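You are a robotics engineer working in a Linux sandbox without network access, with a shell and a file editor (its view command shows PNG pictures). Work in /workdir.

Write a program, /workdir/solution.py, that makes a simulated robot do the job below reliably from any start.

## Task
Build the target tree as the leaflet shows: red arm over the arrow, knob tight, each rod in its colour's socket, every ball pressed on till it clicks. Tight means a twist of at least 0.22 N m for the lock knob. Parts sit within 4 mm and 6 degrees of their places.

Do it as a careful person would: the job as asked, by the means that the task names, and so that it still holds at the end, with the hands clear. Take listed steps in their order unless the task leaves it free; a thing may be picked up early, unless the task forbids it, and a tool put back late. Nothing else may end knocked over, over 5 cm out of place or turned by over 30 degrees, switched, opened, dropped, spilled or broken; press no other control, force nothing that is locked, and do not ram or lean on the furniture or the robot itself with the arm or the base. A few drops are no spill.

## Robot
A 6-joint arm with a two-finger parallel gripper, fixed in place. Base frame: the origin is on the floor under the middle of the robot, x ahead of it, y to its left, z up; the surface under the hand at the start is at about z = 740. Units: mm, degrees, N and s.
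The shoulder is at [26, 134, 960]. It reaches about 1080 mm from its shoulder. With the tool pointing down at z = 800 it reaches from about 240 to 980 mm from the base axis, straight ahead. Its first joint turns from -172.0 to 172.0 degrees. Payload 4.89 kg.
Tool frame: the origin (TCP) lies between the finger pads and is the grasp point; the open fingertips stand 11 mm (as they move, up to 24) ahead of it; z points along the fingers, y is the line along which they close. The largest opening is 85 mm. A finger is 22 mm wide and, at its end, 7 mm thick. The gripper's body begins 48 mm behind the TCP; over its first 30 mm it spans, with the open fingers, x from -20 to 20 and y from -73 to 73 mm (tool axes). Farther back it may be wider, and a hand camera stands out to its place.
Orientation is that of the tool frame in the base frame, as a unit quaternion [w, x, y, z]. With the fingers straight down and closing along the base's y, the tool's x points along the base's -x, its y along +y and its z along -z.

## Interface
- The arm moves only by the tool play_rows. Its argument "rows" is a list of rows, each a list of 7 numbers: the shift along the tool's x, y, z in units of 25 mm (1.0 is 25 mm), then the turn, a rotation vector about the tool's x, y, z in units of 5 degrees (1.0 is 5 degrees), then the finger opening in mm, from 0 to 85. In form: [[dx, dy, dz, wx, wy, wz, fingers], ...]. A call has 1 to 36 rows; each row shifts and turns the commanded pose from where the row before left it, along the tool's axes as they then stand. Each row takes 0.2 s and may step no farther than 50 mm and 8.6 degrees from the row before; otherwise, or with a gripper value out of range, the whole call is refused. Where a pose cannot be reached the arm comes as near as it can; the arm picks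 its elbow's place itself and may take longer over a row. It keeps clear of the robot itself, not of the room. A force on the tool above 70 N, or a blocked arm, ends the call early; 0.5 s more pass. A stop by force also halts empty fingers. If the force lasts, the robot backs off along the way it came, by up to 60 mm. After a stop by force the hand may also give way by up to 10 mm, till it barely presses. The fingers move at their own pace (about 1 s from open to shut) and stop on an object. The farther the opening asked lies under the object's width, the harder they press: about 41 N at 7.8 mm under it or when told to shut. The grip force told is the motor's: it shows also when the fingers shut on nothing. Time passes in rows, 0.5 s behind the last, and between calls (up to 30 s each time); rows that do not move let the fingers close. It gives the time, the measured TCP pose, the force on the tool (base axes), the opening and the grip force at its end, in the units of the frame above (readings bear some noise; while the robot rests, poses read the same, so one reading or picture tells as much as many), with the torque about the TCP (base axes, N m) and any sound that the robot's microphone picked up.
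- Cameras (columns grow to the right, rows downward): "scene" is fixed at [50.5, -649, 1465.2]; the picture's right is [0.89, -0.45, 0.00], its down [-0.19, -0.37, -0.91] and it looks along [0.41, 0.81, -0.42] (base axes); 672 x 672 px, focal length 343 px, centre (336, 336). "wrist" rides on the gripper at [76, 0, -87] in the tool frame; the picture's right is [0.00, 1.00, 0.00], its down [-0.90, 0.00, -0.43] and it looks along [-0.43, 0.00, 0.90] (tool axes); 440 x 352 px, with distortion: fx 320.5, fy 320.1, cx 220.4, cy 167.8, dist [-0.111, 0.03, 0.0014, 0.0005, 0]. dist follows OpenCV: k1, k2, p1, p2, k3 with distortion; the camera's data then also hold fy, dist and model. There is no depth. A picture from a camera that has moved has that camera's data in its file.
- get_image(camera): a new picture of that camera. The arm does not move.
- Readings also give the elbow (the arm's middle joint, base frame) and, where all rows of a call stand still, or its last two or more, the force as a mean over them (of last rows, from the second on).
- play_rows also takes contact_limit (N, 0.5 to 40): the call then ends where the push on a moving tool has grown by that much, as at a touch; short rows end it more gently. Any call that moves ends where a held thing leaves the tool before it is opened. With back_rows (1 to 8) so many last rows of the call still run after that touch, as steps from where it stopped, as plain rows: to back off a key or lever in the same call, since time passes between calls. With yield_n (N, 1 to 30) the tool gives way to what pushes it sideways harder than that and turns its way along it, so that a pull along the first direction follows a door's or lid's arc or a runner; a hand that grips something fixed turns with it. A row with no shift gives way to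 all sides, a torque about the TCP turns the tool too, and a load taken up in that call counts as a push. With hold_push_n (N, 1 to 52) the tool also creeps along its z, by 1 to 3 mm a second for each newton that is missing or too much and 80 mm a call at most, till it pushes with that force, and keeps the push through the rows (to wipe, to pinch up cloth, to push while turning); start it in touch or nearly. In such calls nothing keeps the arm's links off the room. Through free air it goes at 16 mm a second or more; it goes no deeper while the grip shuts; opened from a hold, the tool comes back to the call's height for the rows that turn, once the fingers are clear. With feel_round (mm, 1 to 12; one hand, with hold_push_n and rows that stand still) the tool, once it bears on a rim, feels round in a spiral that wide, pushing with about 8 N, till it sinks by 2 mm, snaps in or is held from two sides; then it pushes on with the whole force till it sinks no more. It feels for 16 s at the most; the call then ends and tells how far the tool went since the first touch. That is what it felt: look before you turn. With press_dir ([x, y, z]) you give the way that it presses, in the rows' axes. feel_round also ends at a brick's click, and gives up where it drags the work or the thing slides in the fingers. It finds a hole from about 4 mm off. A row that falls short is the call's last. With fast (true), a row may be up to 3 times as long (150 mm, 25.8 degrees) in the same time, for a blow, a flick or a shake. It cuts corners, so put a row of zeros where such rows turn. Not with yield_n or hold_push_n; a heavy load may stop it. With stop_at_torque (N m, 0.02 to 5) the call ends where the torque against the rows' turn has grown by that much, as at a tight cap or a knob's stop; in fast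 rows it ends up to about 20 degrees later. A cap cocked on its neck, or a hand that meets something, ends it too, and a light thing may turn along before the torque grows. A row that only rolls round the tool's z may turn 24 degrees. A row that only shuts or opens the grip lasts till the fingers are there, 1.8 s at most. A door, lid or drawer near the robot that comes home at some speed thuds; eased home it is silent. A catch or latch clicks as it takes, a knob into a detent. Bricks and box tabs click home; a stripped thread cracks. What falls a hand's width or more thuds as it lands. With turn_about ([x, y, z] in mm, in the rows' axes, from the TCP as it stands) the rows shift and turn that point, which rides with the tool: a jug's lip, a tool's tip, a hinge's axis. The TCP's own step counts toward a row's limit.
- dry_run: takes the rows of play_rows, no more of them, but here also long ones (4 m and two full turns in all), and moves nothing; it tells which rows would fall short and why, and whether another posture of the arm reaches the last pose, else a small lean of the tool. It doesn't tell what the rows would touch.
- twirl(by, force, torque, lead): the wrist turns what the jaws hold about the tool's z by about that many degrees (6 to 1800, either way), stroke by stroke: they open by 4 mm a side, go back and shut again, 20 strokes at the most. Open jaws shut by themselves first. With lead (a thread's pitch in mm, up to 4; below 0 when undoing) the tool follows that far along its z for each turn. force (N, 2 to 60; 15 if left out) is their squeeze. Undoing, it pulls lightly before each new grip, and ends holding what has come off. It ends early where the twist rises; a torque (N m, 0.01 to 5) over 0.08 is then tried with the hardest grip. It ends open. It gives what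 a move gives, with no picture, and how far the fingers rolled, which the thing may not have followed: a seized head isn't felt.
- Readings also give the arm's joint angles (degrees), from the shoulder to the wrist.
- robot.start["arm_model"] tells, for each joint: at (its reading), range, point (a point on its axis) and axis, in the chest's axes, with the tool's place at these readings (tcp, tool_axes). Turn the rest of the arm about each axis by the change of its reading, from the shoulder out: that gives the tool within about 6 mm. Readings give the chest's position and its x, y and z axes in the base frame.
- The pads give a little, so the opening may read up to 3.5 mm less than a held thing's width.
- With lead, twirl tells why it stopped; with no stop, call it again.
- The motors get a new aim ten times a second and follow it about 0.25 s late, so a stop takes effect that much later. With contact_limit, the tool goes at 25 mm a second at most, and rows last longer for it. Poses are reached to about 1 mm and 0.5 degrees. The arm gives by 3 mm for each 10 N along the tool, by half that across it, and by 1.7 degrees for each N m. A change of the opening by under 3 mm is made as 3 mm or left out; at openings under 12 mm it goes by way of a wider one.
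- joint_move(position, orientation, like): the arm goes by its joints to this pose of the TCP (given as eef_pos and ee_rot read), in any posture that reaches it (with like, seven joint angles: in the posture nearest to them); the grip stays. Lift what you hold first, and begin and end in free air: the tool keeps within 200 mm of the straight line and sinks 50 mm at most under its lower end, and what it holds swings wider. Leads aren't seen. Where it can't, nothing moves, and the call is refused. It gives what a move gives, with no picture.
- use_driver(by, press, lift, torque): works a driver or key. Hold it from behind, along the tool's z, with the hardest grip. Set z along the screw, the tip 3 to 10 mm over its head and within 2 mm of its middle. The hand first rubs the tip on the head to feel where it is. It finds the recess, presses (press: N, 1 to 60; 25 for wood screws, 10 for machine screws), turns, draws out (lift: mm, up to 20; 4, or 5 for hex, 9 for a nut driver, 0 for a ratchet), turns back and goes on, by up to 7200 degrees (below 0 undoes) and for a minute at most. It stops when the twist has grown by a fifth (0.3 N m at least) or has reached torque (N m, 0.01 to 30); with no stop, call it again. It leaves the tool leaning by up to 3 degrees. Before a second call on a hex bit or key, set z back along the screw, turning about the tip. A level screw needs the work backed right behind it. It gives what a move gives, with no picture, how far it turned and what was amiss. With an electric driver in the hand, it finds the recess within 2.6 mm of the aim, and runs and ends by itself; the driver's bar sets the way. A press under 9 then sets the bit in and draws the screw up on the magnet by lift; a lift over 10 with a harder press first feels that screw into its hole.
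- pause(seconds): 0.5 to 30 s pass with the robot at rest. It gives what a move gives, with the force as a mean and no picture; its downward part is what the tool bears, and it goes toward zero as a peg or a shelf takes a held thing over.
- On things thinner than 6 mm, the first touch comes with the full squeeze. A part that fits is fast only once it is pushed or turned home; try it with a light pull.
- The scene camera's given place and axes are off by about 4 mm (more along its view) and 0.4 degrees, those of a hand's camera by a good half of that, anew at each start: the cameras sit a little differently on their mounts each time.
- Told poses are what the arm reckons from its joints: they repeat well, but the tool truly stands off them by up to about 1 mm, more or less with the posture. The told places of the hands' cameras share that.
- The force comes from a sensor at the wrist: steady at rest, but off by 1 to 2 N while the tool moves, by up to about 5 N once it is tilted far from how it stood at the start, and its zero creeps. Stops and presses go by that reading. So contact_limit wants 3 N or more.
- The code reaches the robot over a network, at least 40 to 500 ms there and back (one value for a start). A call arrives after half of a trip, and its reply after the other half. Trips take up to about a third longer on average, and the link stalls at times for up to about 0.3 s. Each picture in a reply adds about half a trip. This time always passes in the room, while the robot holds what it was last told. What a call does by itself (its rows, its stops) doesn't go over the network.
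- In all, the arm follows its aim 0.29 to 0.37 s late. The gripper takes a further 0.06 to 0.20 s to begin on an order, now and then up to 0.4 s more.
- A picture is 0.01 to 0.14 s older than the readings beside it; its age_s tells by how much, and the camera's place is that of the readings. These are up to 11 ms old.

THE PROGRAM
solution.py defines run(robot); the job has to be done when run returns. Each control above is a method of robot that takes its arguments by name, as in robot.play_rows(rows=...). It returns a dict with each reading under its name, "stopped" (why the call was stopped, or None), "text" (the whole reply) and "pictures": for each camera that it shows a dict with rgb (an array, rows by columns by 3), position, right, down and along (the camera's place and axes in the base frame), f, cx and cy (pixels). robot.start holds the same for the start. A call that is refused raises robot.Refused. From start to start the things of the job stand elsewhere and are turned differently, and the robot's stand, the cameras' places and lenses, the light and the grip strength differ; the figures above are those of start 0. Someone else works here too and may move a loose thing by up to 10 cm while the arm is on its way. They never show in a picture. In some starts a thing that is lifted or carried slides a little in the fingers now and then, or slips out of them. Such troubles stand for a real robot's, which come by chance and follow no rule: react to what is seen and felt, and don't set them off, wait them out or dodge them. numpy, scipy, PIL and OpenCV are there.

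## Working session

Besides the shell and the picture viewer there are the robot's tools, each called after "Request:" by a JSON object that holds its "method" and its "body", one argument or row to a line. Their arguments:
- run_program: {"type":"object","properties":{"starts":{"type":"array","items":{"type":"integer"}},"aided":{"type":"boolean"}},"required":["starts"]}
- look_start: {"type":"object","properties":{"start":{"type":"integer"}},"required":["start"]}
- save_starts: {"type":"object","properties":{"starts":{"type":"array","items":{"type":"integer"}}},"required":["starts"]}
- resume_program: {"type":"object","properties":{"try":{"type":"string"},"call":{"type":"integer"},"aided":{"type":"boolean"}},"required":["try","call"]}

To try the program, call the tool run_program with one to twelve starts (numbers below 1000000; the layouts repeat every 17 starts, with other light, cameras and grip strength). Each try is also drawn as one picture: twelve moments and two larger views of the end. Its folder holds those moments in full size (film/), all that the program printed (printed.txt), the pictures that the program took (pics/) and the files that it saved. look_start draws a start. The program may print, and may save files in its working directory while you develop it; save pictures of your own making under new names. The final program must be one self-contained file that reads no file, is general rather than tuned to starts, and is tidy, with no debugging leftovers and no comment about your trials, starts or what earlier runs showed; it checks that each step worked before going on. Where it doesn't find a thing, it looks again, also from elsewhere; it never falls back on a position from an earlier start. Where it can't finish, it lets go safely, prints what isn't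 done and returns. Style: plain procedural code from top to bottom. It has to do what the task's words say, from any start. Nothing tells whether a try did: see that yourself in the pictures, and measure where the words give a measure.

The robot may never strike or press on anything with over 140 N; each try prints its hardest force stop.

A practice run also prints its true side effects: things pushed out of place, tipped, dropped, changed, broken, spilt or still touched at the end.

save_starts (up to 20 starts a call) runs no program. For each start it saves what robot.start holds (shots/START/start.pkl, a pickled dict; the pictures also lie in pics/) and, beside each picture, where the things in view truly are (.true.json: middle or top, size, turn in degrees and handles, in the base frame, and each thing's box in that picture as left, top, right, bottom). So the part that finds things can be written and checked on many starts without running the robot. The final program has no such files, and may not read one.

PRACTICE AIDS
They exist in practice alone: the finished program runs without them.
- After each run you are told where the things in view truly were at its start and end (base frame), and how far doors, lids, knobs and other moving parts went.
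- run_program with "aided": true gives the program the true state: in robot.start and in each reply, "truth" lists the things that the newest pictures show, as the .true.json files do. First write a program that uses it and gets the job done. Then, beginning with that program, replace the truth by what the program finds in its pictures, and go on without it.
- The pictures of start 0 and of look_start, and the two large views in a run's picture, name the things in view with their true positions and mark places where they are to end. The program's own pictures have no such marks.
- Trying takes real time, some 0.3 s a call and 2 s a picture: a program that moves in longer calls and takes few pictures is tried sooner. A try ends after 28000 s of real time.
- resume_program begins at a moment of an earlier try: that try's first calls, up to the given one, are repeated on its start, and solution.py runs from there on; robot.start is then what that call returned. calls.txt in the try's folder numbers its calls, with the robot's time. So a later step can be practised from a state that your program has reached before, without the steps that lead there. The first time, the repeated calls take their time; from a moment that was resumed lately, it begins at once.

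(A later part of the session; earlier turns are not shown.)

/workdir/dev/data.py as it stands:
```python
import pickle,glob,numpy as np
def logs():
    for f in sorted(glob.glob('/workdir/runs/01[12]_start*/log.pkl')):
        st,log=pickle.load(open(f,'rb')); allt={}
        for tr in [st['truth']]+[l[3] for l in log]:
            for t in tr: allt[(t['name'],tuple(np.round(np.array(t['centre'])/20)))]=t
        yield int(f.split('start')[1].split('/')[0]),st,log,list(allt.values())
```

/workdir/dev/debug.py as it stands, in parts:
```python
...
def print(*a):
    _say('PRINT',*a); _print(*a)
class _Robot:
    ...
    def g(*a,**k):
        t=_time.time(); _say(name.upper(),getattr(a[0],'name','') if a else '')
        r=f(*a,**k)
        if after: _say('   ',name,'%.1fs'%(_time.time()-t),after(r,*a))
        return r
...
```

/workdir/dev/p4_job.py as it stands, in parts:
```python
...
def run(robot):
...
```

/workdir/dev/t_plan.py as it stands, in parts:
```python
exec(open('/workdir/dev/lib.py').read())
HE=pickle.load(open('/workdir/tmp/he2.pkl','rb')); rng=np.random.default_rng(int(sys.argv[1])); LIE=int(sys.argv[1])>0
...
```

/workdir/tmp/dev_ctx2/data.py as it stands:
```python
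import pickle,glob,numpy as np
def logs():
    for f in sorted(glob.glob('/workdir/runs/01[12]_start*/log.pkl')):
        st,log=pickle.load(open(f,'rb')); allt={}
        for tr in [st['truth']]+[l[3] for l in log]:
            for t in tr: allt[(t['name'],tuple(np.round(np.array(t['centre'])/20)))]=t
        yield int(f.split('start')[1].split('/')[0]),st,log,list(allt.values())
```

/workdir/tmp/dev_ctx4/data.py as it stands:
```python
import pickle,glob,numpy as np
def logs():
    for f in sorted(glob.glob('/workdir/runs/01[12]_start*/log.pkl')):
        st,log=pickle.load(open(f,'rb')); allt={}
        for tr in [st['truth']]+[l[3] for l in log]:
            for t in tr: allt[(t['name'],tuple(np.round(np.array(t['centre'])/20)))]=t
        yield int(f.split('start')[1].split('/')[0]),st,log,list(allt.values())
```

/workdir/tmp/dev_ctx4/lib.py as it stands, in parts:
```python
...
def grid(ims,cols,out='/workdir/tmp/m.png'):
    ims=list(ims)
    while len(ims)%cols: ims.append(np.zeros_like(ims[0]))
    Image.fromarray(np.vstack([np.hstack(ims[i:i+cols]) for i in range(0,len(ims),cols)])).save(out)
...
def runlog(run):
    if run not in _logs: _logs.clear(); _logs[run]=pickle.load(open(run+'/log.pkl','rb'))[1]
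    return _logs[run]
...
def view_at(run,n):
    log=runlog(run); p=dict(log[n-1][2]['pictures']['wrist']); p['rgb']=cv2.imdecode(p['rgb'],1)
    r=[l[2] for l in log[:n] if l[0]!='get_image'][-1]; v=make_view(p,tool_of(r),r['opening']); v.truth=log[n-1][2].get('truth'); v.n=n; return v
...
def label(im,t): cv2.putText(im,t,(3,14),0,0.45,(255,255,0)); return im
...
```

```bash
cd /workdir; head -30 runs/017_start41/debug.txt | cut -c1-330; echo; grep -n "PRINT\|DROP" runs/017_start35/debug.txt | cut -c1-200
```

```text
  #1 straight 1  t 1.1 [188.1, 444.7, 1079.8] F [-0.8, 0.0, -0.1] o 85.1  
SURVEY 
  #2 travel 8  t 3.7 [123.8, 591.0, 1079.6] F [0.0, -0.2, -0.3] o 85.1  
  #4 travel 9  t 7.1 [336.9, 385.3, 1081.4] F [-0.1, 0.2, 0.2] o 85.1  
  #6 travel 9  t 10.5 [547.6, 179.1, 1078.9] F [-0.5, 0.3, -0.1] o 85.1  
  #8 travel 9  t 13.8 [760.3, -24.6, 1081.4] F [-0.7, 0.2, -0.3] o 85.1  
  #10 travel 6  t 16.5 [861.3, 131.4, 1080.4] F [0.1, -0.3, -0.7] o 85.1  
  #12 travel 8  t 19.6 [708.3, 346.1, 1079.1] F [0.0, -0.1, 0.2] o 85.1  
  #14 travel 9  t 22.9 [495.9, 550.6, 1081.0] F [0.1, -0.5, -0.2] o 85.1  
  #16 travel 9  t 26.3 [282.9, 755.0, 1081.4] F [0.0, 0.0, 0.4] o 85.1  
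FIND_ALL 
    find_all 46.7s [('foot', [622.0, 486.0, 740.0]), ('hub', [341.0, 504.0, 740.0]), ('lock knob', [539.0, 560.0, 740.0]), ('arge ball', [692.0, 318.0, 740.0]), ('green rod', [845.0, 270.0, 744.0]), ('blue rod', [906.0, 204.0, 744.0]), ('range rod', [875.0, 237.0, 744.0]), ('ellow rod', [784.0, 337.0, 744.0]), ('red rod', [815.0
CALIBRATE 
  #18 travel 14  t 50.4 [340.3, 504.0, 859.7] F [-0.1, 0.0, 0.1] o 85.1  
  #20 travel 11  t 54.2 [341.3, 504.0, 839.5] F [-0.5, -0.3, 0.4] o 85.1  
  #22 travel 11  t 57.9 [340.7, 503.0, 860.9] F [-0.4, 0.0, -0.2] o 85.1  
    fit #23 calibrate hub 0.89/1263 [ 1.4  0.2  0.  -0.   0.   0.2] err[-0.1 -0.5 -0.5] tilt 0.0/0 yaw -0.0
    calibrate 19.8s [-0.61, 1.24, 4.08, 0.23, -0.09, -0.02]
FIND_ALL 
    find_all 6.3s [('foot', [624.0, 486.0, 740.0]), ('hub', [342.0, 503.0, 740.0]), ('lock knob', [540.0, 558.0, 740.0]), ('arge ball', [693.0, 317.0, 740.0]), ('green rod', [846.0, 270.0, 744.0]), ('blue rod', [907.0, 204.0, 744.0]), ('range rod', [877.0, 237.0, 744.0]), ('ellow rod', [786.0, 337.0, 744.0]), ('red rod', [816.0,
  #24 travel 21  t 70.0 [623.2, 485.3, 910.8] F [-0.2, 0.0, 0.1] o 85.1  
  #26 travel 11  t 73.8 [623.2, 485.9, 889.5] F [0.3, 0.8, 0.1] o 85.1  
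  #28 travel 11  t 77.5 [623.7, 485.9, 910.0] F [-0.1, 0.0, -0.4] o 85.1  
    fit #29 measure_foot foot 0.91/477 [-0.6 -0.8  0.   0.  -0.  -0. ] err[-0.4 -0.3 -0.5] tilt 0.0/0 yaw 0.8
PLAN_GRASP hub
    plan_grasp 0.3s ('lean -0 h24 bite 10 o48', 'roll -21 tilt 0', 'seat')
PICK hub
  #30 travel 16  t 83.0 [341.4, 503.1, 862.4] F [0.0, 0.2, -0.5] o 48.4  
    fit #31 grip hub 0.93/405 [ 0.2  0.3 -0.  -0.   0.  -0. ] err[-0.1 -0.7 -0.5] tilt 0.0/0 yaw -0.0
  #32 straight 1  t 84.8 [341.8, 503.1, 853.8] F [0.0, 0.3, -0.5] o 48.4  

39:DROP hub 0
41:PRINT the hub slipped out of the fingers
193:DROP green rod 0
224:PRINT the green rod did not go home
274:PRINT not seen on the tree: green rod
317:DROP blue rod 0
320:PRINT the blue rod slipped out of the fingers
396:PRINT the blue rod touched something on its way to its seat
399:PRINT there is no room for the hand where it should go
460:PRINT the blue rod did not find its seat
463:PRINT there is no room for the hand where it should go
466:PRINT there is no room for the hand where it should go
469:PRINT Not done: green rod, blue rod, orange rod, yellow rod, red rod, ball for the red rod, ball for the yellow rod, ball for the orange rod, ball for the blue rod, ball for the green rod
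```

View /workdir/runs/017_start35/film.png

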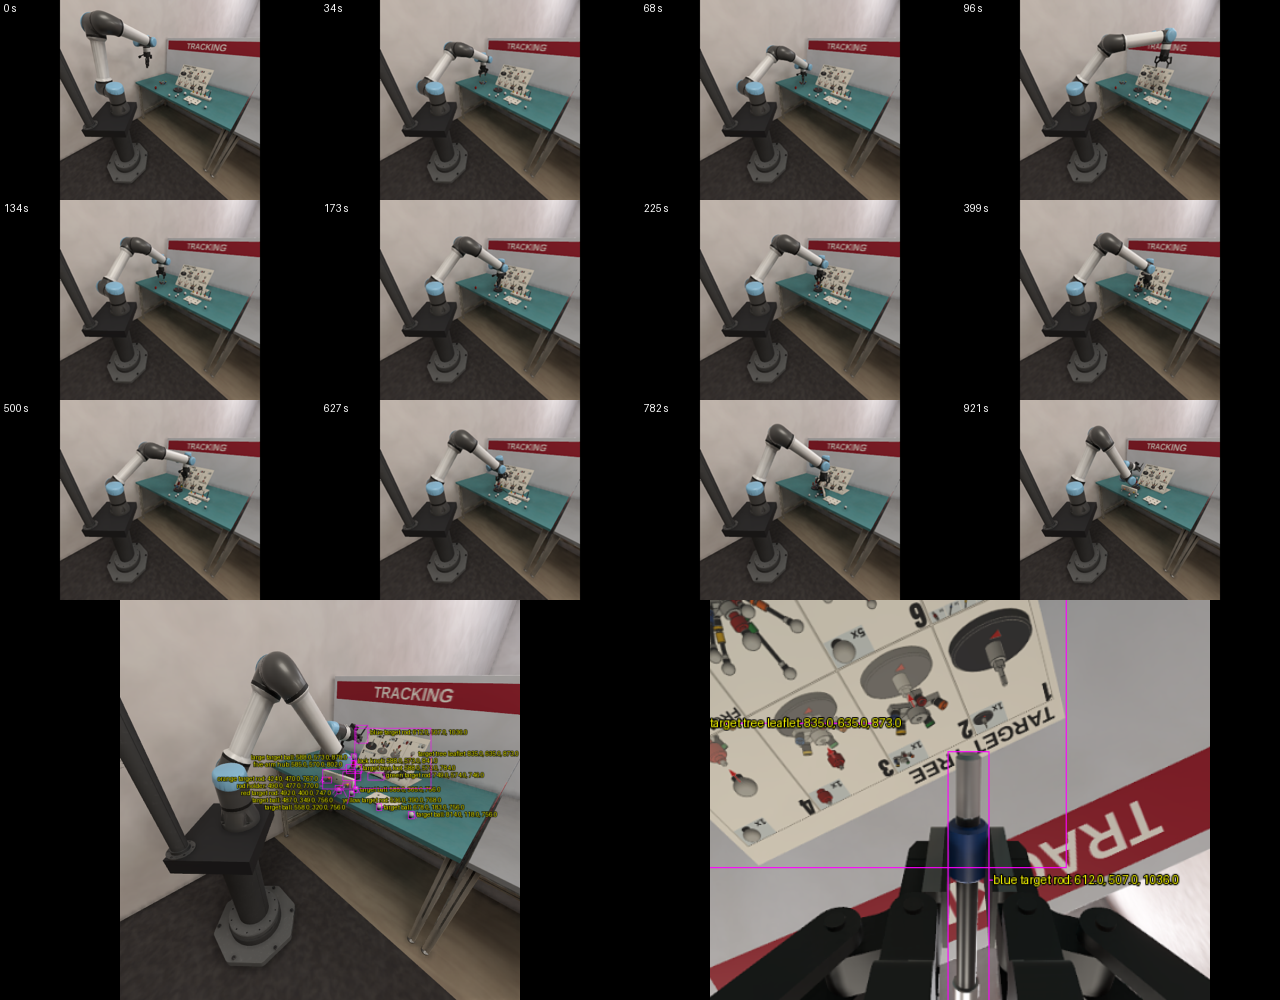

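```bash
cd /workdir; sed -n '180,230p' runs/017_start35/debug.txt | cut -c1-220; echo ...; sed -n '268,276p;300,320p' runs/017_start35/debug.txt | cut -c1-200;  echo ...; sed -n '345,400p' runs/017_start35/debug.txt | cut -c1-260
```

```text
    plan_grasp 2.3s ('lean -30 h77 bite 12 o30', 'roll 3 tilt 30', 'seat')
PICK green rod
  #160 travel 17  t 450.1 [834.5, 340.2, 916.5] F [-0.8, -1.2, -1.0] o 29.6  
    fit #161 grip green rod 0.94/125 [ 0.3  0.3 -0.  -0.  -0.  -0.1] err[0.5 0.2 0.3] tilt 0.1/0
  #162 straight 1  t 451.2 [835.4, 341.3, 908.4] F [-1.3, -1.3, -1.6] o 29.6  
  #163 straight 4 {'contact_limit': 8} t 455.0 [835.6, 341.0, 832.4] F [-0.9, -1.0, -1.7] o 29.6  
    fit #164 grip green rod 0.87/230 [-0.   0.1 -0.  -0.  -0.  -0. ] err[0.5 0.3 0.3] tilt 0.1/0
  #165 straight 1 {'contact_limit': 8} t 456.1 [835.5, 341.0, 831.3] F [-0.8, -1.2, -0.7] o 29.6  
  #166 set_fingers 1  t 457.6 [835.5, 341.0, 831.5] F [-0.8, -1.5, -0.4] o 8.2  mean force: [-0.88, -1.19, -0.69]
    fit #167 follow_held green rod 0.91/66 [-0.  -0.1  0.5  0.  -0.6 -0.2] err[ 0.9  0.2 -0.2] tilt 0.7/0
  #168 straight 4 {'contact_limit': 12} t 460.1 [835.0, 340.7, 871.0] F [-0.8, -0.9, -2.6] o 8.2  
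MOUNT green rod
  #169 line_up 4  t 462.2 [835.0, 340.7, 870.9] F [-0.9, -0.8, -2.5] o 34.0  mean force: [-0.85, -0.87, -2.62]
DROP green rod 0
  #170 line_up 1  t 463.7 [835.0, 340.7, 870.9] F [-0.9, -1.2, -2.7] o 10.9  mean force: [-0.86, -0.89, -2.58]
  #171 travel 12  t 466.9 [700.6, 551.2, 926.5] F [0.3, -1.0, -0.5] o 10.9 seat[-0.7 -0.1 56. ] 
    fit #172 follow_held green rod 0.23/112 [-0.1 -0.9  0.1  0.2 -1.  -1.4] err[ 3.  3. 41.] tilt 27.8/11
    SLID [-0.1 -0.8  0.6  0.1 -2.3 -3.4] err[ 3.3  3.1 40.4] tilt 26.5/11
    fit #172 follow_carrier hub 0.95/130 [ 0.2  0.1  0.  -0.   0.  -0. ] err[ 0.9  0.3 -0.5] tilt 0.0/0 yaw 0.2
  #173 straight 2 {'contact_limit': 8} t 470.2 [688.1, 545.9, 900.5] F [0.0, -0.6, -0.7] o 10.9 seat[ 0.4 -0.4 26.5] 
    fit #174 follow_held green rod 0.33/106 [-0.   0.3 -0.2 -0.  -0.4  0.1] err[ 5.2  3.  39.6] tilt 27.3/12
    fit #174 follow_carrier hub 0.95/229 [-0.1 -0.4  0.  -0.   0.   0.1] err[ 1.1  0.7 -0.5] tilt 0.0/0 yaw 0.3
  #175 straight 16 {'contact_limit': 4} t 474.8 [680.1, 542.4, 884.6] F [0.4, -0.3, -0.6] o 10.9 seat[-0.3  0.3  8.4] stopped in row 13: CONTACT
  #176 straight 8 {'contact_limit': 4} t 476.1 [679.9, 542.2, 884.6] F [0.3, 0.3, -0.7] o 10.9 seat[-0.5  0.2  8.2] stopped in row 3: CONTACT
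  #177 press 6 {'hold_push_n': 8} t 478.0 [679.5, 542.0, 884.4] F [2.0, 0.0, 7.1] o 10.9 seat[-1.   0.2  7.8] mean force: [1.78, 0.0, 6.54]
WIGGLE 
  #178 wiggle 20 {'hold_push_n': 5} t 482.7 [679.3, 542.0, 884.2] F [1.7, -0.5, 4.7] o 10.9 seat[-0.9 -0.1  7.6] 
  #179 straight 7 {'contact_limit': 4} t 484.0 [679.8, 542.3, 884.2] F [-0.5, -1.3, 0.5] o 10.9 seat[-0.7  0.1  7.8] stopped in row 3: CONTACT
  #180 press 6 {'hold_push_n': 8} t 485.9 [679.4, 541.8, 884.1] F [1.9, 0.6, 7.1] o 10.9 seat[-0.4 -0.   7.5] mean force: [1.38, -0.23, 6.58]
WIGGLE 
  #181 wiggle 20 {'hold_push_n': 5} t 490.6 [679.4, 541.9, 883.9] F [1.7, -0.3, 4.8] o 10.9 seat[-0.7  0.   7.4] 
  #182 straight 7 {'contact_limit': 4} t 491.8 [679.4, 541.5, 884.0] F [0.3, -0.6, 0.0] o 10.9 seat[-0.7 -0.1  7.4] stopped in row 3: CONTACT
  #183 press 6 {'hold_push_n': 8} t 493.7 [679.3, 541.9, 883.9] F [1.7, -0.7, 6.8] o 10.9 seat[-1.4 -0.   7.3] mean force: [2.32, -0.19, 7.23]
WIGGLE 
  #184 wiggle 20 {'hold_push_n': 5} t 498.6 [679.3, 541.4, 883.5] F [1.4, -0.7, 3.8] o 10.9 seat[-0.8 -0.7  6.9] 
  #185 straight 7 {'contact_limit': 4} t 499.8 [679.4, 541.6, 883.5] F [0.6, 0.1, 2.3] o 10.9 seat[-1.  -0.3  6.9] stopped in row 3: CONTACT
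  #186 press 6 {'hold_push_n': 8} t 501.7 [679.0, 541.6, 883.4] F [1.6, 0.0, 9.0] o 10.9 seat[-0.8 -0.4  6.7] mean force: [1.15, -0.07, 6.84]
WIGGLE 
  #187 wiggle 20 {'hold_push_n': 5} t 506.4 [679.6, 541.3, 883.1] F [0.4, -0.1, 3.7] o 10.9 seat[-0.6 -0.9  6.6] 
  #188 straight 7 {'contact_limit': 4} t 507.7 [679.2, 541.4, 883.2] F [0.3, -0.2, 0.9] o 10.9 seat[-0.7 -0.6  6.5] stopped in row 3: CONTACT
  #189 press 6 {'hold_push_n': 8} t 509.6 [679.4, 541.5, 883.0] F [2.0, 0.8, 7.0] o 10.9 seat[-0.7 -0.3  6.5] mean force: [1.99, 0.47, 6.46]
WIGGLE 
  #190 wiggle 20 {'hold_push_n': 5} t 514.3 [678.8, 541.5, 882.9] F [1.2, -0.1, 5.3] o 10.9 seat[-0.9 -0.3  6.1] 
  #191 straight 4  t 515.8 [693.3, 548.8, 911.2] F [-0.3, -0.5, -0.9] o 10.9 seat[-0.3 -0.4 38.7] 
PRINT the green rod did not go home
  #192 straight 5 {'contact_limit': 15} t 518.1 [693.2, 549.0, 951.1] F [0.2, -0.7, -1.4] o 10.9 seat[-19.   -0.2  73.9] 
  #193 travel 15  t 521.9 [610.6, 506.1, 1020.6] F [0.3, -0.5, -0.9] o 10.9  
  #195 travel 12  t 525.3 [608.8, 506.8, 999.4] F [-0.6, -0.1, -0.8] o 10.9  
  #197 travel 12  t 528.7 [609.3, 507.3, 1020.1] F [0.1, -0.3, -0.5] o 10.9  
MOUNT green rod
  #199 travel 15  t 533.6 [700.9, 551.2, 926.6] F [0.9, -0.3, 0.2] o 10.9 seat[-0.2  0.2 56.1] 
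...
    fit #229 follow_carrier hub 0.80/656 [ 0.5 -0.5 -0.1 -0.  -0.   0. ] err[ 0.5  1.1 -0.6] tilt 0.0/0 yaw 0.2
    fit #229 in_place green rod 0.32/115 [-0.  -0.  -0.9  0.6 -0.1 -0. ] err[-18.1  49.9 104.8] tilt 28.9/91
    fit #229 follow_carrier hub 0.77/669 [-0.7  0.3 -0.  -0.   0.   0.1] err[ 1.1  0.7 -0.5] tilt 0.0/0 yaw 0.3
    fit #229 in_place green rod 0.15/121 [-0.   0.  -0.6 -0.3 -0.1  0. ] err[-17.8  50.4 105.1] tilt 28.9/91
    fit #229 follow_carrier hub 0.76/661 [-0.   0.7  0.   0.   0.   0. ] err[ 1.1  0.  -0.5] tilt 0.0/0 yaw 0.3
    fit #229 in_place green rod 0.12/122 [ 0.   0.   0.3  0.1  0.  -0. ] err[-17.2  49.7 105.9] tilt 29.0/91
PRINT not seen on the tree: green rod
  #230 straight 6 {'contact_limit': 15} t 593.8 [608.8, 506.6, 1090.1] F [-0.7, -0.7, -1.8] o 24.5  
SURVEY 
    sightings 0.0s [[883.0, 268.0, 774.0]]
FIND_FALLEN blue rod
    find_fallen 2.9s ('0.88', array([882.7, 268.5, 774. ]), 'err[ 1.  -0.3  0.4] tilt 0.2/0')
PLAN_GRASP blue rod
    plan_grasp 0.1s ('lean 0 h62 bite 12 o30', 'roll 17 tilt 0', 'seat')
PICK blue rod
  #259 travel 11  t 658.4 [881.9, 268.7, 902.2] F [0.3, -0.2, -1.4] o 30.3  
    fit #260 grip blue rod 0.80/117 [ 0.1 -0.1 -0.  -0.  -0.  -0.1] err[ 1.1 -0.4  0.4] tilt 0.2/0
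  #261 straight 1  t 659.5 [882.1, 268.7, 894.7] F [0.1, -0.1, -0.3] o 30.3  
  #262 straight 4 {'contact_limit': 8} t 663.3 [881.9, 268.7, 817.9] F [-0.1, -0.5, -0.9] o 30.3  
    fit #263 grip blue rod 0.86/229 [ 0.1  0.1  0.  -0.  -0.  -0.1] err[ 1.2 -0.3  0.4] tilt 0.2/0
  #264 straight 1 {'contact_limit': 8} t 664.4 [881.9, 268.7, 818.0] F [-0.3, -0.4, -0.6] o 30.3  
  #265 set_fingers 1  t 666.0 [882.9, 267.8, 818.1] F [0.2, -0.4, -0.7] o 8.2  mean force: [0.06, -0.46, -0.58]
    fit #266 follow_held blue rod 0.76/38 [ 0.  -0.   0.3 -0.  -0.2 -0. ] err[ 1.1 -0.1 -0.9] tilt 0.4/0
  #267 straight 5 {'contact_limit': 12} t 668.5 [882.2, 267.9, 857.7] F [0.1, 0.0, -1.0] o 8.2  
MOUNT blue rod
  #268 line_up 4  t 670.7 [882.2, 267.9, 858.0] F [0.1, 0.2, -0.9] o 34.0  mean force: [0.14, 0.14, -0.94]
DROP blue rod 0
  #269 line_up 1  t 672.2 [882.2, 267.9, 858.0] F [0.2, 0.1, -1.1] o 10.9  mean force: [0.13, 0.14, -0.89]
  #270 travel 13  t 675.7 [565.1, 413.0, 918.0] F [0.9, -2.0, -0.2] o 0.0 seat[ 1.1  6.  62.8] heard: thud | stops so far: 1, the hardest at 70 N | stopped in row 13: the force on the tool passed its 
PRINT the blue rod slipped out of the fingers
...
    sightings 0.0s [[634.0, 392.0, 772.0]]
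  #298 travel 23  t 734.3 [633.0, 393.0, 872.9] F [0.7, -0.9, -1.4] o 85.3  stops so far: 1, the hardest at 70 N
  #300 travel 11  t 737.5 [634.3, 391.9, 851.3] F [-0.7, 0.1, -0.6] o 85.3  stops so far: 1, the hardest at 70 N
  #302 travel 16  t 741.7 [634.7, 391.3, 872.1] F [-0.1, -0.5, -0.9] o 85.3  stops so far: 1, the hardest at 70 N
SIGHTINGS orange rod
    sightings 0.0s [[634.0, 391.0, 772.0], [636.0, 557.0, 752.0]]
FIND_FALLEN orange rod
    find_fallen 2.4s ('0.63', array([633.6, 391.1, 772. ]), 'err[-0.1  0.4 -0.2] tilt 104.5/104')
SIGHTINGS yellow rod
    sightings 0.0s [[641.0, 526.0, 774.0]]
  #304 travel 27  t 750.4 [640.9, 526.2, 873.5] F [0.0, -0.7, -0.2] o 85.3  stops so far: 1, the hardest at 70 N
  #306 travel 16  t 754.6 [640.8, 526.1, 904.4] F [0.1, -0.7, -1.0] o 85.3  stops so far: 1, the hardest at 70 N
  #308 travel 12  t 758.0 [640.7, 526.1, 873.6] F [0.9, -0.2, -0.6] o 85.3  stops so far: 1, the hardest at 70 N
SIGHTINGS yellow rod
    sightings 0.0s [[642.0, 526.0, 772.0]]
FIND_FALLEN yellow rod
    find_fallen 2.4s ('0.46', array([642.2, 526.1, 772. ]), 'err[-0.4  0.  -0.8] tilt 102.2/98')
SIGHTINGS red rod
    sightings 0.0s [[639.0, 483.0, 772.0], [548.0, 600.0, 814.0]]
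  #310 travel 28  t 766.8 [638.9, 482.5, 871.8] F [-0.5, -0.8, -0.6] o 85.3  stops so far: 1, the hardest at 70 N
  #312 travel 12  t 770.2 [627.6, 473.2, 852.1] F [0.3, -1.1, -0.5] o 85.3  stops so far: 1, the hardest at 70 N
  #314 travel 16  t 774.4 [638.2, 483.7, 872.1] F [0.3, -0.4, -1.0] o 85.3  stops so far: 1, the hardest at 70 N
SIGHTINGS red rod
    sightings 0.0s [[640.0, 482.0, 770.0], [580.0, 578.0, 752.0]]
FIND_FALLEN red rod
    find_fallen 2.7s ('0.54', array([639.7, 482.2, 770. ]), 'err[-0.3  0.6  1.2] tilt 105.7/104')
  #316 travel 22  t 782.3 [621.9, 345.2, 877.1] F [0.3, -0.3, -1.2] o 85.3  stops so far: 1, the hardest at 70 N
  #318 travel 12  t 785.6 [621.3, 346.6, 857.0] F [0.2, -1.1, -0.3] o 85.3  stops so far: 1, the hardest at 70 N
  #320 travel 11  t 788.8 [622.4, 345.7, 877.5] F [0.0, -0.7, -1.2] o 85.3  stops so far: 1, the hardest at 70 N
SIGHTINGS blue rod
    sightings 0.0s [[624.0, 347.0, 770.0]]
FIND_FALLEN blue rod
    find_fallen 3.3s ('0.67', array([624.2, 347.3, 770. ]), 'err[-0.5  0.9 -0. ] tilt 107.1/107')
PLAN_GRASP blue rod
    plan_grasp 2.7s ('lean -60 h41 bite 12 o30', 'roll -153 tilt 55', 'seat')
PICK blue rod
  #322 travel 32  t 800.9 [548.6, 307.0, 821.0] F [-0.4, -2.2, -1.3] o 30.3  stops so far: 1, the hardest at 70 N
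    fit #323 grip blue rod 0.64/169 [ 0.4 -0.2  0.   0.   0.   0. ] err[-0.1  0.6 -0. ] tilt 107.1/107
  #324 straight 1  t 802.1 [554.3, 310.5, 817.4] F [-1.4, -2.2, -1.4] o 30.3  stops so far: 1, the hardest at 70 N
  #325 straight 4 {'contact_limit': 8} t 805.9 [609.3, 342.0, 772.9] F [-0.8, -2.2, -1.6] o 30.3  stops so far: 1, the hardest at 70 N
    fit #326 grip blue rod 0.61/277 [-0.2 -0.2 -0.  -0.  -0.  -0.1] err[-0.2  0.5 -0. ] tilt 107.1/107
  #327 straight 1 {'contact_limit': 8} t 807.0 [609.4, 341.7, 774.2] F [-0.7, -2.2, -2.4] o 30.3  stops so far: 1, the hardest at 70 N
  #328 set_fingers 1  t 808.4 [609.3, 341.7, 774.1] F [-0.8, -2.1, -2.5] o 13.9  mean force: [-0.83, -2.19, -2.47] | stops so far: 1, the hardest at 70 N
    fit #329 follow_held blue rod 0.70/97 [-0.1  0.3  0.2 -0.  -0.   0.2] err[ 0.8 -0.6 -0.4] tilt 107.1/106
  #330 straight 4 {'contact_limit': 12} t 812.0 [580.8, 325.9, 795.9] F [-0.1, -2.0, -3.8] o 13.9  stops so far: 1, the hardest at 70 N
MOUNT blue rod
  #331 travel 28  t 818.4 [589.9, 477.3, 885.9] F [0.8, -3.8, -4.3] o 13.9 seat[-0.3 -0.3 55.8] stops so far: 1, the hardest at 70 N
    fit #332 follow_held blue rod 0.35/99 [-0.1  0.3 -0.5 -0.   0.2  0. ] err[-7.3 -3.4  0.2] tilt 27.8/29
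    fit #332 follow_carrier hub 0.61/351 [-6.4 -3.2 -0.   0.  -0.   4.3] err[ 0.3  1.2 -0.5] tilt 0.0/0 yaw -4.1
  #333 straight 2 {'contact_limit': 8} t 821.6 [594.5, 488.5, 870.5] F [0.8, -3.9, -2.4] o 13.6 seat[ 1.8 -5.1 39.8] stops so far: 1, the hardest at 70 N | stopped in row 2: CONTACT
  #334 straight 2  t 822.7 [596.4, 479.2, 888.1] F [0.3, -3.4, -4.0] o 13.6 seat[ 1.9 -5.8 59.8] stops so far: 1, the hardest at 70 N
PRINT the blue rod touched something on its way to its seat
  #335 straight 5 {'contact_limit': 15} t 825.0 [597.1, 479.4, 928.5] F [0.1, -2.5, -4.5] o 13.6  stops so far: 1, the hardest at 70 N
PUT_DOWN blue rod
PRINT there is no room for the hand where it should go
  #336 straight 5 {'contact_limit': 15} t 827.3 [596.6, 479.6, 967.4] F [-0.1, -2.7, -4.1] o 13.6  stops so far: 1, the hardest at 70 N
```

```bash
cd /workdir; sed -n '33,75p' runs/017_start41/debug.txt | cut -c1-200; echo; grep -n "PRINT\|DROP" runs/017_start41/debug.txt | cut -c1-100; grep -n -B8 "PRINT.*slipped" runs/017_start40/debug.txt | head -12 | cut -c1-260
```

```text
  #35 straight 1 {'contact_limit': 8} t 90.6 [342.3, 503.2, 776.5] F [0.0, 0.2, -0.1] o 48.4  
  #36 set_fingers 1  t 92.3 [342.3, 503.2, 776.5] F [0.9, 0.5, -0.1] o 31.9  mean force: [0.43, 0.21, -0.07]
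    fit #37 follow_held hub 0.82/274 [-0.1  0.  -0.1  0.   0.   0.1] err[-0.8  0.7 -0.4] tilt 0.1/0 yaw -0.0
  #38 straight 4 {'contact_limit': 12} t 95.4 [342.1, 503.1, 817.5] F [-0.3, -0.1, -1.8] o 31.9  
MOUNT hub
PRINT there is no room for the hand where it should go
  #39 straight 6 {'contact_limit': 15} t 98.1 [342.8, 503.6, 856.6] F [-0.8, -0.3, -2.1] o 31.9  
  #40 travel 10  t 101.1 [624.8, 484.9, 1019.2] F [-0.1, 0.2, -2.0] o 31.9  
  #42 travel 11  t 104.8 [625.3, 486.1, 1000.5] F [-0.5, 0.0, -1.8] o 31.9  
  #44 travel 12  t 108.8 [624.0, 485.8, 1019.9] F [0.1, 0.1, -2.4] o 31.9  
  #46 travel 22  t 114.8 [624.7, 486.2, 911.0] F [-0.1, 0.6, -1.6] o 31.9  
  #48 travel 11  t 118.6 [624.2, 485.3, 890.5] F [-0.1, 0.1, -2.1] o 31.9 seat[-0.3  0.2 69.1] 
  #50 travel 12  t 122.5 [624.3, 485.1, 909.9] F [0.0, 0.0, -2.1] o 31.9  
    fit #51 measure_foot foot 0.83/344 [-0.1 -0.1  0.  -0.   0.  -0. ] err[-0.5 -0.3 -0.5] tilt 0.0/0 yaw 5.4
PRINT the foot is not where it was seen
  #52 straight 6 {'contact_limit': 15} t 126.2 [624.0, 485.0, 949.9] F [-0.3, 0.2, -1.7] o 31.9  
PUT_DOWN hub
  #53 travel 15  t 130.3 [332.5, 605.5, 803.1] F [-0.1, -0.4, -2.1] o 31.9  
  #54 straight 14 {'contact_limit': 4} t 133.4 [332.3, 605.3, 776.6] F [-0.5, 0.0, -1.8] o 31.9  stopped in row 11: CONTACT
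  #55 press 6 {'hold_push_n': 1.5} t 135.6 [332.4, 605.5, 776.5] F [0.1, -0.3, 0.0] o 31.9  mean force: [-0.38, -0.24, 0.1]
  #56 set_fingers 1  t 136.9 [332.3, 605.5, 776.5] F [-0.4, -0.2, 0.2] o 42.5  mean force: [-0.39, -0.18, 0.22]
  #57 straight 7  t 139.2 [332.3, 605.3, 836.5] F [-0.5, 0.3, -0.3] o 42.5  
SURVEY 
  #58 travel 9  t 142.1 [179.3, 647.4, 1079.6] F [0.2, -0.1, -0.5] o 85.1  
  #60 travel 9  t 145.3 [392.7, 443.0, 1081.7] F [-0.2, 0.4, 0.0] o 85.1  
  #62 travel 9  t 148.7 [604.3, 238.0, 1079.8] F [0.0, 0.0, -0.1] o 85.1  
  #64 travel 9  t 152.0 [817.4, 33.5, 1081.2] F [-0.2, -0.2, 0.3] o 85.1  
  #66 travel 3  t 154.3 [858.5, 95.5, 1079.4] F [-0.4, -0.3, -0.1] o 85.1  
  #68 travel 9  t 157.6 [666.4, 302.7, 1080.4] F [0.1, -0.5, 0.1] o 85.1  
  #70 travel 9  t 160.9 [454.3, 506.8, 1081.2] F [0.7, 0.3, -0.9] o 85.1  
  #72 travel 9  t 164.5 [241.1, 711.4, 1080.5] F [0.0, -0.4, 0.1] o 85.1  
FIND_ALL 
    find_all 6.4s [('foot', [624.0, 486.0, 740.0]), ('hub', [332.0, 605.0, 740.0]), ('lock knob', [540.0, 559.0, 740.0]), ('arge ball', [693.0, 317.0, 740.0]), ('green rod', [846.0, 270.0, 744.0]), ('
  #74 travel 18  t 175.9 [624.0, 486.4, 908.0] F [-0.2, -0.3, 0.4] o 85.1  
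  #76 travel 12  t 179.9 [623.1, 485.5, 890.7] F [-0.2, -0.4, 0.1] o 85.1  
  #78 travel 11  t 183.6 [623.2, 485.6, 909.8] F [-0.2, -0.1, -0.6] o 85.1  
    fit #79 measure_foot foot 0.90/477 [-0.6 -0.9 -0.   0.  -0.  -0. ] err[-0.4 -0.2 -0.5] tilt 0.0/0 yaw 5.1
  #80 travel 24  t 190.6 [370.1, 577.2, 867.0] F [-0.2, -0.4, 0.1] o 85.1  
  #82 travel 11  t 194.3 [370.6, 576.0, 846.4] F [-0.2, 0.5, 0.4] o 85.1  
  #84 travel 12  t 198.3 [370.5, 576.0, 867.7] F [-0.3, -0.1, 0.0] o 85.1  
SIGHTINGS hub
    sightings 0.0s [[371.0, 577.0, 766.0], [320.0, 554.0, 752.0]]
FIND_FALLEN hub

38:PRINT there is no room for the hand where it should go
47:PRINT the foot is not where it was seen
162:DROP large ball 2
164:PRINT the large ball slipped out of the fingers
334:DROP orange rod 2
336:PRINT the orange rod slipped out of the fingers
606:DROP ball for the blue rod 2
608:PRINT the ball for the blue rod slipped out of the fingers
667:PRINT the ball for the green rod is not where it was seen
689:PRINT the ball for the green rod is not where it was seen
709:PRINT the ball for the green rod is not where it was seen
731:PRINT the ball for the green rod is not where it was seen
751:PRINT the ball for the green rod is not where it was seen
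773:PRINT the ball for the green rod is not where it was seen
776:PRINT Not done: ball for the green rod
31-  #33 straight 4 {'contact_limit': 8} t 87.2 [442.6, 677.8, 776.9] F [0.2, -0.2, 0.3] o 48.5  
32-    fit #34 grip hub 0.81/713 [ 0.2  0.1  0.  -0.  -0.   0. ] err[ 0.6 -1.4 -0.5] tilt 0.0/0 yaw -0.7
33-  #35 straight 1 {'contact_limit': 8} t 88.5 [441.4, 677.8, 776.9] F [0.2, -0.3, -0.1] o 48.5  
34-  #36 set_fingers 1  t 90.2 [441.4, 677.8, 777.0] F [-0.4, -0.4, 1.0] o 31.9  mean force: [0.01, -0.59, 0.17]
35-    fit #37 follow_held hub 0.80/267 [-0.2 -0.4 -0.4  0.   0.1 -0. ] err[ 0.6 -1.8 -0.1] tilt 0.1/0 yaw -0.6
36-  #38 straight 4 {'contact_limit': 12} t 92.9 [441.9, 677.2, 816.9] F [0.5, -0.1, -2.1] o 31.9  
37-MOUNT hub
38-  #39 travel 18  t 94.8 [482.5, 619.6, 838.7] F [0.3, -0.2, -0.8] o 0.0  stopped in row 5: the held thing left the tool; the commanded pose is now the measured one
39:PRINT the hub slipped out of the fingers
--
177-  #158 straight 1 {'contact_limit': 8} t 484.3 [825.8, 316.2, 832.5] F [0.5, -0.2, 0.6] o 30.5  
178-  #159 set_fingers 1  t 485.9 [826.2, 316.1, 832.4] F [0.2, -0.3, 0.3] o 7.9  mean force: [0.32, -0.21, 0.44]
```

```bash
cd /workdir; for n in $(grep -n "PRINT.*slipped" runs/017_start37/debug.txt | cut -d: -f1); do if ! sed -n "$((n-3)),${n}p" runs/017_start37/debug.txt | grep -q DROP; then sed -n "1,${n}p" runs/017_start37/debug.txt | grep "plan_grasp.*lean" | tail -1; sed -n "$((n-6)),${n}p" runs/017_start37/debug.txt | cut -c1-250; echo; fi; done
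```

```text
    plan_grasp 0.1s ('lean 0 h21 bite 10 o44', 'roll -5 tilt 0', 'seat')
  #189 straight 1 {'contact_limit': 8} t 430.0 [267.1, 637.3, 774.3] F [-0.4, 0.4, 0.2] o 44.3  
  #190 set_fingers 1  t 431.6 [267.1, 637.3, 774.4] F [-0.6, 0.5, 0.2] o 27.7  mean force: [-0.53, 0.46, 0.34]
    fit #191 follow_held lock knob 0.72/96 [-0.   0.2  0.  -0.  -0.  -0. ] err[0.  0.6 0.3] tilt 0.3/0
  #192 straight 5 {'contact_limit': 12} t 435.8 [266.8, 636.8, 814.6] F [-0.4, 0.6, -0.2] o 27.7  
MOUNT lock knob
  #193 travel 16  t 437.0 [271.4, 633.8, 815.8] F [-0.4, 0.5, 0.0] o 0.0  stopped in row 1: the held thing left the tool; the commanded pose is now the measured one
PRINT the lock knob slipped out of the fingers

    plan_grasp 7.8s ('lean 50 h77 bite -3 o30', 'roll 2 tilt 40', 'seat')
  #320 straight 4 {'contact_limit': 8} t 868.8 [517.4, 296.5, 767.0] F [-2.5, 1.2, 1.5] o 29.9  
    fit #321 grip green rod 0.59/255 [ 0.1  0.2  0.   0.  -0.   0.2] err[ 0.4 -0.1 -0.9] tilt 90.4/91
  #322 straight 1 {'contact_limit': 8} t 870.5 [517.9, 297.2, 766.0] F [-2.5, 0.8, 1.4] o 29.9  
  #323 set_fingers 1  t 872.2 [517.9, 297.2, 765.9] F [-2.6, 0.7, 1.1] o 7.9  mean force: [-2.5, 0.65, 1.34]
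    fit #324 follow_held green rod 0.56/59 [-0.   0.1 -0.6  0.  -0.4  0.2] err[ 0.1 -0.3 -0.4] tilt 90.8/91
  #325 straight 4 {'contact_limit': 12} t 876.5 [492.7, 289.4, 796.3] F [-2.3, 1.1, 1.0] o 0.0  stopped in row 4: the held thing left the tool; the commanded pose is now the measured one
PRINT the green rod slipped out of the fingers

    plan_grasp 2.5s ('lean -50 h39 bite -3 o30', 'roll 162 tilt 39', 'seat')
  #587 straight 2 {'contact_limit': 8} t 1502.8 [590.3, 409.3, 878.6] F [1.3, -2.2, 3.4] o 10.8 seat[ 0.1 -0.8 26.4] 
    fit #588 follow_held red rod 0.81/109 [-0.  -0.7  0.1  0.  -0.1 -0.1] err[1.6 2.4 0. ] tilt 27.7/29
    fit #588 follow_carrier hub 0.68/645 [-0.   0.   0.4  0.  -0.  -0.1] err[-0.3  1.3 -0.1] tilt 0.0/0 yaw 0.0
  #589 straight 16 {'contact_limit': 4} t 1505.5 [587.7, 410.2, 873.3] F [1.9, -2.1, 3.8] o 10.8 seat[ 0.8 -0.  20.4] stopped in row 6: CONTACT
  #590 press 6 {'hold_push_n': 6} t 1507.7 [587.9, 410.1, 873.2] F [1.6, -1.9, 5.7] o 10.8 seat[ 0.9 -0.2 20.4] mean force: [1.47, -2.1, 5.38]
  #591 press 4 {'hold_push_n': 8, 'feel_round': 3} t 1519.4 [586.0, 409.0, 866.4] F [1.0, -2.2, 2.9] o 0.0 seat[ 2.7 -2.2 13.5] mean force: [4.74, -2.54, 9.43] | the tool went since the first touch: [-1.2, -0.8, -6.6] | stopped in row 4: the held thi
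PRINT the red rod slipped out of the fingers
```

```bash
cd /workdir; cat > dev/rods.py <<'EOF'
import sys,glob,re
for f in sorted(sum((glob.glob(f'/workdir/runs/{r}_start*/debug.txt') for r in sys.argv[1:]),[])):
    L=open(f).read().split('\n'); g=None
    for i,l in enumerate(L):
        if 'plan_grasp' in l and 'lean' in l: g=l.split('(',1)[1]
        if l.startswith('PICK') and 'rod' in l and 'ball' not in l and ('bite 12' not in g):
            k=next((k for k in range(i+1,len(L)) if L[k].startswith(('PICK','SURVEY','PLAN_GRASP'))),len(L)); B=L[i:k]
            ev=[]; last=None
            for b in B:
                if 'follow_held' in b and 'err' in b: last=re.search(r'(\d\.\d\d)/\d+ .*(err\[[^]]*\])',b).groups()
                if re.search(r"straight 1[56] \{'contact_limit': 4",b): m=re.search(r'seat\[[^]]*\]',b); ev.append(f"{last[0]}{last[1]}->{m.group(0) if m else ''}")
                if 'feel_round' in b: ev.append('FEEL')
                if b.startswith('PRINT'): ev.append(b[6:].split('rod ')[-1])
                if 'SLID' in b: ev.append('SLID')
            print(f.split('/')[-2][4:],l[5:9],g.replace("'",''),' '.join(ev).replace('  ',' '))
EOF
python3 dev/rods.py 016 017 | cut -c1-330
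```

```text
start25 blue lean -50 h62 bite -3 o30, roll -139 tilt 41, seat) 0.80err[1.4 0.9 0.5]->seat[ 0.2 0.2 18.7] is not where it was seen
start27 blue lean -60 h62 bite 4 o30, roll -11 tilt 40, seat) 0.77err[1. 0.1 1. ]->seat[ 0.3 1. 19.3] 0.76err[0.8 0.2 1. ]->seat[ 0. -0.2 20.7] FEEL is not where it was seen
start29 blue lean -80 h101 bite 3 o30, roll 18 tilt 11, seat) the tree is not where it was
start34 blue lean -50 h77 bite 3 o30, roll 155 tilt 58, seat) 0.85err[0.7 0.2 1. ]->seat[-0.3 0.6 0.6]
start34 oran lean -50 h4 bite -3 o30, roll -31 tilt 43, seat) SLID SLID 0.80err[-5.5 -0.9 0.7]->seat[ 0.6 0.4 20. ] SLID 0.63err[-12.1 -3.  0.4]->seat[ 0.  0.9 21.2] FEEL 0.47err[-11.5 -5.  1.3]->seat[ 0.5 0.7 21.6] FEEL did not find its seat
start34 oran lean -60 h47 bite -2 o30, roll -30 tilt 32, seat) 0.75err[1. 0.9 0.5]->seat[-0.1 -0.1 19.4]
start36 gree lean -50 h77 bite -3 o30, roll -39 tilt 41, seat) 0.86err[-0.1 0.1 -0.1]->seat[ 0.2 -0.9 0.5]
start36 blue lean -50 h62 bite 2 o30, roll 40 tilt 36, seat) 0.77err[0.2 0.6 0.5]->seat[ 0. -0.4 18.6]
start36 oran lean -70 h47 bite 2 o30, roll -0 tilt 22, seat) 0.78err[ 0.8 -0.2 0.5]->seat[ 0.2 -0.5 5.2]
start37 gree lean 50 h77 bite -3 o30, roll 2 tilt 40, seat) slipped out of the fingers
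start37 gree lean 50 h32 bite -3 o30, roll 0 tilt 43, seat) 0.73err[-0.1 -0.7 -0.2]->seat[ 0. -0.1 17.9]
start37 red  lean -80 h39 bite 3 o30, roll 19 tilt 10, move) is not where it was seen
start37 red  lean -90 h39 bite 4 o30, roll 15 tilt 0, move) 
start37 red  lean -50 h39 bite -3 o30, roll 162 tilt 39, seat) SLID 0.77err[ 0.9 2.9 -0.1]->seat[-0.2 0.5 20.3] 0.81err[1.6 2.4 0. ]->seat[ 0.8 -0. 20.4] FEEL slipped out of the fingers
start37 red  lean -60 h43 bite -2 o30, roll -131 tilt 30, rest) 0.73err[ 0.9 -0.5 0.6]->
start38 gree lean -50 h32 bite -3 o30, roll 91 tilt 44, seat) 0.93err[0.2 0.1 1.3]->seat[ 0.2 -0.1 1.2]
start38 blue lean -60 h4 bite -2 o30, roll -29 tilt 34, seat) SLID SLID SLID 0.73err[ 1.1 -0.6 1.1]->seat[ 0.6 -0.6 20.6] 0.68err[ 1.8 -1.  1.4]->seat[ 0.8 -0.2 20.8] FEEL SLID SLID 0.76err[ 4. -5.5 1.8]->seat[-0.2 1. 21.2] FEEL did not find its seat
start38 blue lean -80 h62 bite 3 o30, roll -51 tilt 11, seat) 0.77err[0.7 0.6 0.8]->seat[-0.2 0.2 1.1]
start38 yell lean -50 h59 bite -3 o30, roll 58 tilt 41, seat) is not where it was seen
start38 yell lean -50 h71 bite -3 o30, roll 57 tilt 41, seat) 0.69err[0.6 0.2 0.3]->seat[-0.5 -0.6 0.8]
start40 gree lean -30 h116 bite 4 o30, roll 164 tilt 54, seat) 0.83err[ 0.5 -1.1 0. ]->seat[-0. -0.1 0.3]
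start40 blue lean -50 h62 bite -3 o30, roll 165 tilt 37, seat) 0.79err[ 1. -0.7 0.6]->seat[-0.1 0.1 18.2]
start40 yell lean -90 h71 bite 4 o30, roll 0 tilt 0, move) 
start40 yell lean -50 h39 bite -3 o30, roll 151 tilt 39, seat) SLID 0.84err[0.2 0.5 1. ]->seat[-0.1 0.4 17.9]
start40 red  lean -30 h56 bite 8 o30, roll 147 tilt 58, seat) 0.72err[-0.3 -0.3 -0.5]->seat[-1. -0.1 17.4]
start41 oran lean -50 h12 bite -3 o30, roll 143 tilt 41, seat) 0.73err[-0.7 0.9 0.8]->seat[-0.  0.1 7. ]
```

```bash
cd /workdir; for r in 37 38; do grep -B7 "PRINT.*not where it was seen" runs/017_start$r/debug.txt | cut -c1-200; done; grep -B3 -A1 "PRINT.*cannot be gripped\|PRINT.*touched" runs/017_start38/debug.txt | cut -c1-200;  sed -n '655,668p' runs/017_start41/debug.txt | cut -c1-200; grep -A3 "FIND_FALLEN" runs/017_start39/debug.txt | head -8
```

```text
    plan_grasp 2.5s ('lean -80 h39 bite 3 o30', 'roll 19 tilt 10', 'move')
PICK red rod
  #514 travel 9  t 1307.4 [800.4, 365.7, 850.8] F [1.2, 0.2, 0.8] o 29.9  
    fit #515 grip red rod 0.72/160 [ 0.1  0.1 -0.  -0.  -0.   0. ] err[ 1.   0.3 -0.4] tilt 90.5/90
  #516 straight 1  t 1309.1 [798.7, 366.7, 842.7] F [1.5, 0.2, 1.0] o 29.9  
  #517 straight 4 {'contact_limit': 8} t 1313.1 [784.8, 367.1, 767.5] F [1.4, 0.0, 1.2] o 29.9  
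    fit #518 grip red rod 0.38/303 [ 0.  0. -0. -0. -0. -0.] 
PRINT the red rod is not where it was seen
FIND_FALLEN yellow rod
    find_fallen 2.4s ('0.72', array([599.2, 395.5, 748. ]), 'err[ 0.9 -1.2 -0.1] tilt 90.6/90')
PLAN_GRASP yellow rod
    plan_grasp 2.9s ('lean -50 h59 bite -3 o30', 'roll 58 tilt 41', 'seat')
PICK yellow rod
  #421 travel 13  t 1008.6 [654.6, 313.4, 831.2] F [-1.8, 1.1, -1.8] o 30.4  
    fit #422 grip yellow rod 0.04/161 [-3.4 -1.4 -0.  -0.   0.  -1.2] err[-28.2 -20.4  -0.1] tilt 90.6/90
PRINT the yellow rod is not where it was seen
    plan_grasp 0.4s None
PLAN_GRASP ball for the green rod
    plan_grasp 3.6s None
PRINT the ball for the green rod cannot be gripped where it is
  #648 straight 5 {'contact_limit': 15} t 1448.1 [862.5, 222.6, 898.8] F [-0.5, 1.2, -0.2] o 85.3  
--
    plan_grasp 0.8s None
PLAN_GRASP ball for the green rod
    plan_grasp 3.7s None
PRINT the ball for the green rod cannot be gripped where it is
  #671 straight 6 {'contact_limit': 15} t 1498.8 [863.1, 223.8, 900.3] F [-0.8, 1.2, 0.1] o 85.3  
--
    fit #699 grip ball for the green rod 0.91/46 [ 0.  -0.1  0.   0.  -0.   0. ] err[ 1.2 -4.1  0.3] tilt 72.4/73
  #700 straight 1  t 1557.5 [874.0, 238.3, 841.5] F [-0.7, 1.1, 1.0] o 41.2  
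  #701 straight 4 {'contact_limit': 8} t 1561.5 [866.9, 229.1, 772.1] F [-0.7, 1.3, 0.2] o 41.2  stopped in row 4: CONTACT
PRINT the hand touched something on its way to the ball for the green rod
  #702 straight 5 {'contact_limit': 15} t 1563.9 [866.2, 229.3, 812.3] F [-0.5, 1.0, 0.5] o 41.2  
  #542 set_fingers 1  t 1331.2 [522.4, 454.3, 910.9] F [-2.2, -0.1, -0.6] o 34.8  mean force: [-1.87, -0.11, -0.54]
  #543 straight 7  t 1333.5 [495.6, 446.5, 963.2] F [-2.0, 0.2, -1.0] o 34.8  
    fit #544 follow_carrier hub 0.86/1126 [-0.4  0.1  0.7 -0.   0.   0.2] err[-0.3 -0.4  0.2] tilt 0.0/0 yaw 0.1
    fit #544 follow_carrier blue rod 0.85/68 [ 0.   0.  -0.  -0.1  0.   0. ] err[-0.  -0.3  0.8] tilt 28.9/29
    fit #544 in_place ball for the blue rod 0.92/62 [-0.  0. -0. -0.  0.  0.] err[ 0.1 -0.2  0.3] tilt 28.9/29
  #545 travel 24  t 1340.2 [1098.3, 138.7, 858.3] F [-1.8, -0.8, 0.1] o 34.8  
  #547 travel 12  t 1344.1 [1098.4, 137.2, 840.0] F [-1.5, -0.1, -0.5] o 34.8  
  #549 travel 12  t 1348.1 [1097.8, 136.2, 858.7] F [-1.2, -0.6, 0.1] o 34.8  
SIGHTINGS ball for the green rod
    sightings 0.0s []
FIND_FALLEN ball for the green rod
    find_fallen 0.2s ('0.00', array([1202.2,  150.4,  759.5]), '')
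PRINT the ball for the green rod is not where it was seen
  #551 straight 5 {'contact_limit': 15} t 1351.3 [1098.0, 136.2, 899.3] F [-1.2, -0.6, -0.5] o 34.8  
FIND_FALLEN lock knob
    find_fallen 2.4s ('0.83', array([498. , 206.2, 754. ]), 'err[ 0.7 -0.8 -0.3] tilt 90.9/90')
  #88 travel 21  t 159.1 [499.7, 204.3, 852.6] F [-0.4, 1.1, -0.5] o 84.8  
  #90 travel 11  t 162.2 [500.0, 203.7, 833.3] F [-0.1, 0.8, 0.9] o 84.8  
--
FIND_FALLEN lock knob
    find_fallen 2.4s ('0.79', array([497.8, 206.1, 754. ]), 'err[ 0.6 -0.8 -0.2] tilt 91.3/90')
PLAN_GRASP lock knob
```

```bash
cd /workdir; cat > tmp/v.py <<'EOF'
exec(open('/workdir/dev/lib.py').read())
ims=[]
def pic(run,n):
    p=runlog(run)[n-1][2]['pictures']['wrist']; return label(cv2.imdecode(p['rgb'],1).copy(),run[-7:]+' #%d'%n)
for a in sys.argv[1:]:
    r,ns=a.split(':')
    for n in ns.split(','): ims.append(pic('/workdir/runs/'+r.replace('_','_start'),int(n)))
grid(ims,min(len(ims),4))
EOF
python3 tmp/v.py 017_37:515,518 017_41:546,548 017_35:332 017_38:645,699 017_39:89
```

```text
(no output)
```

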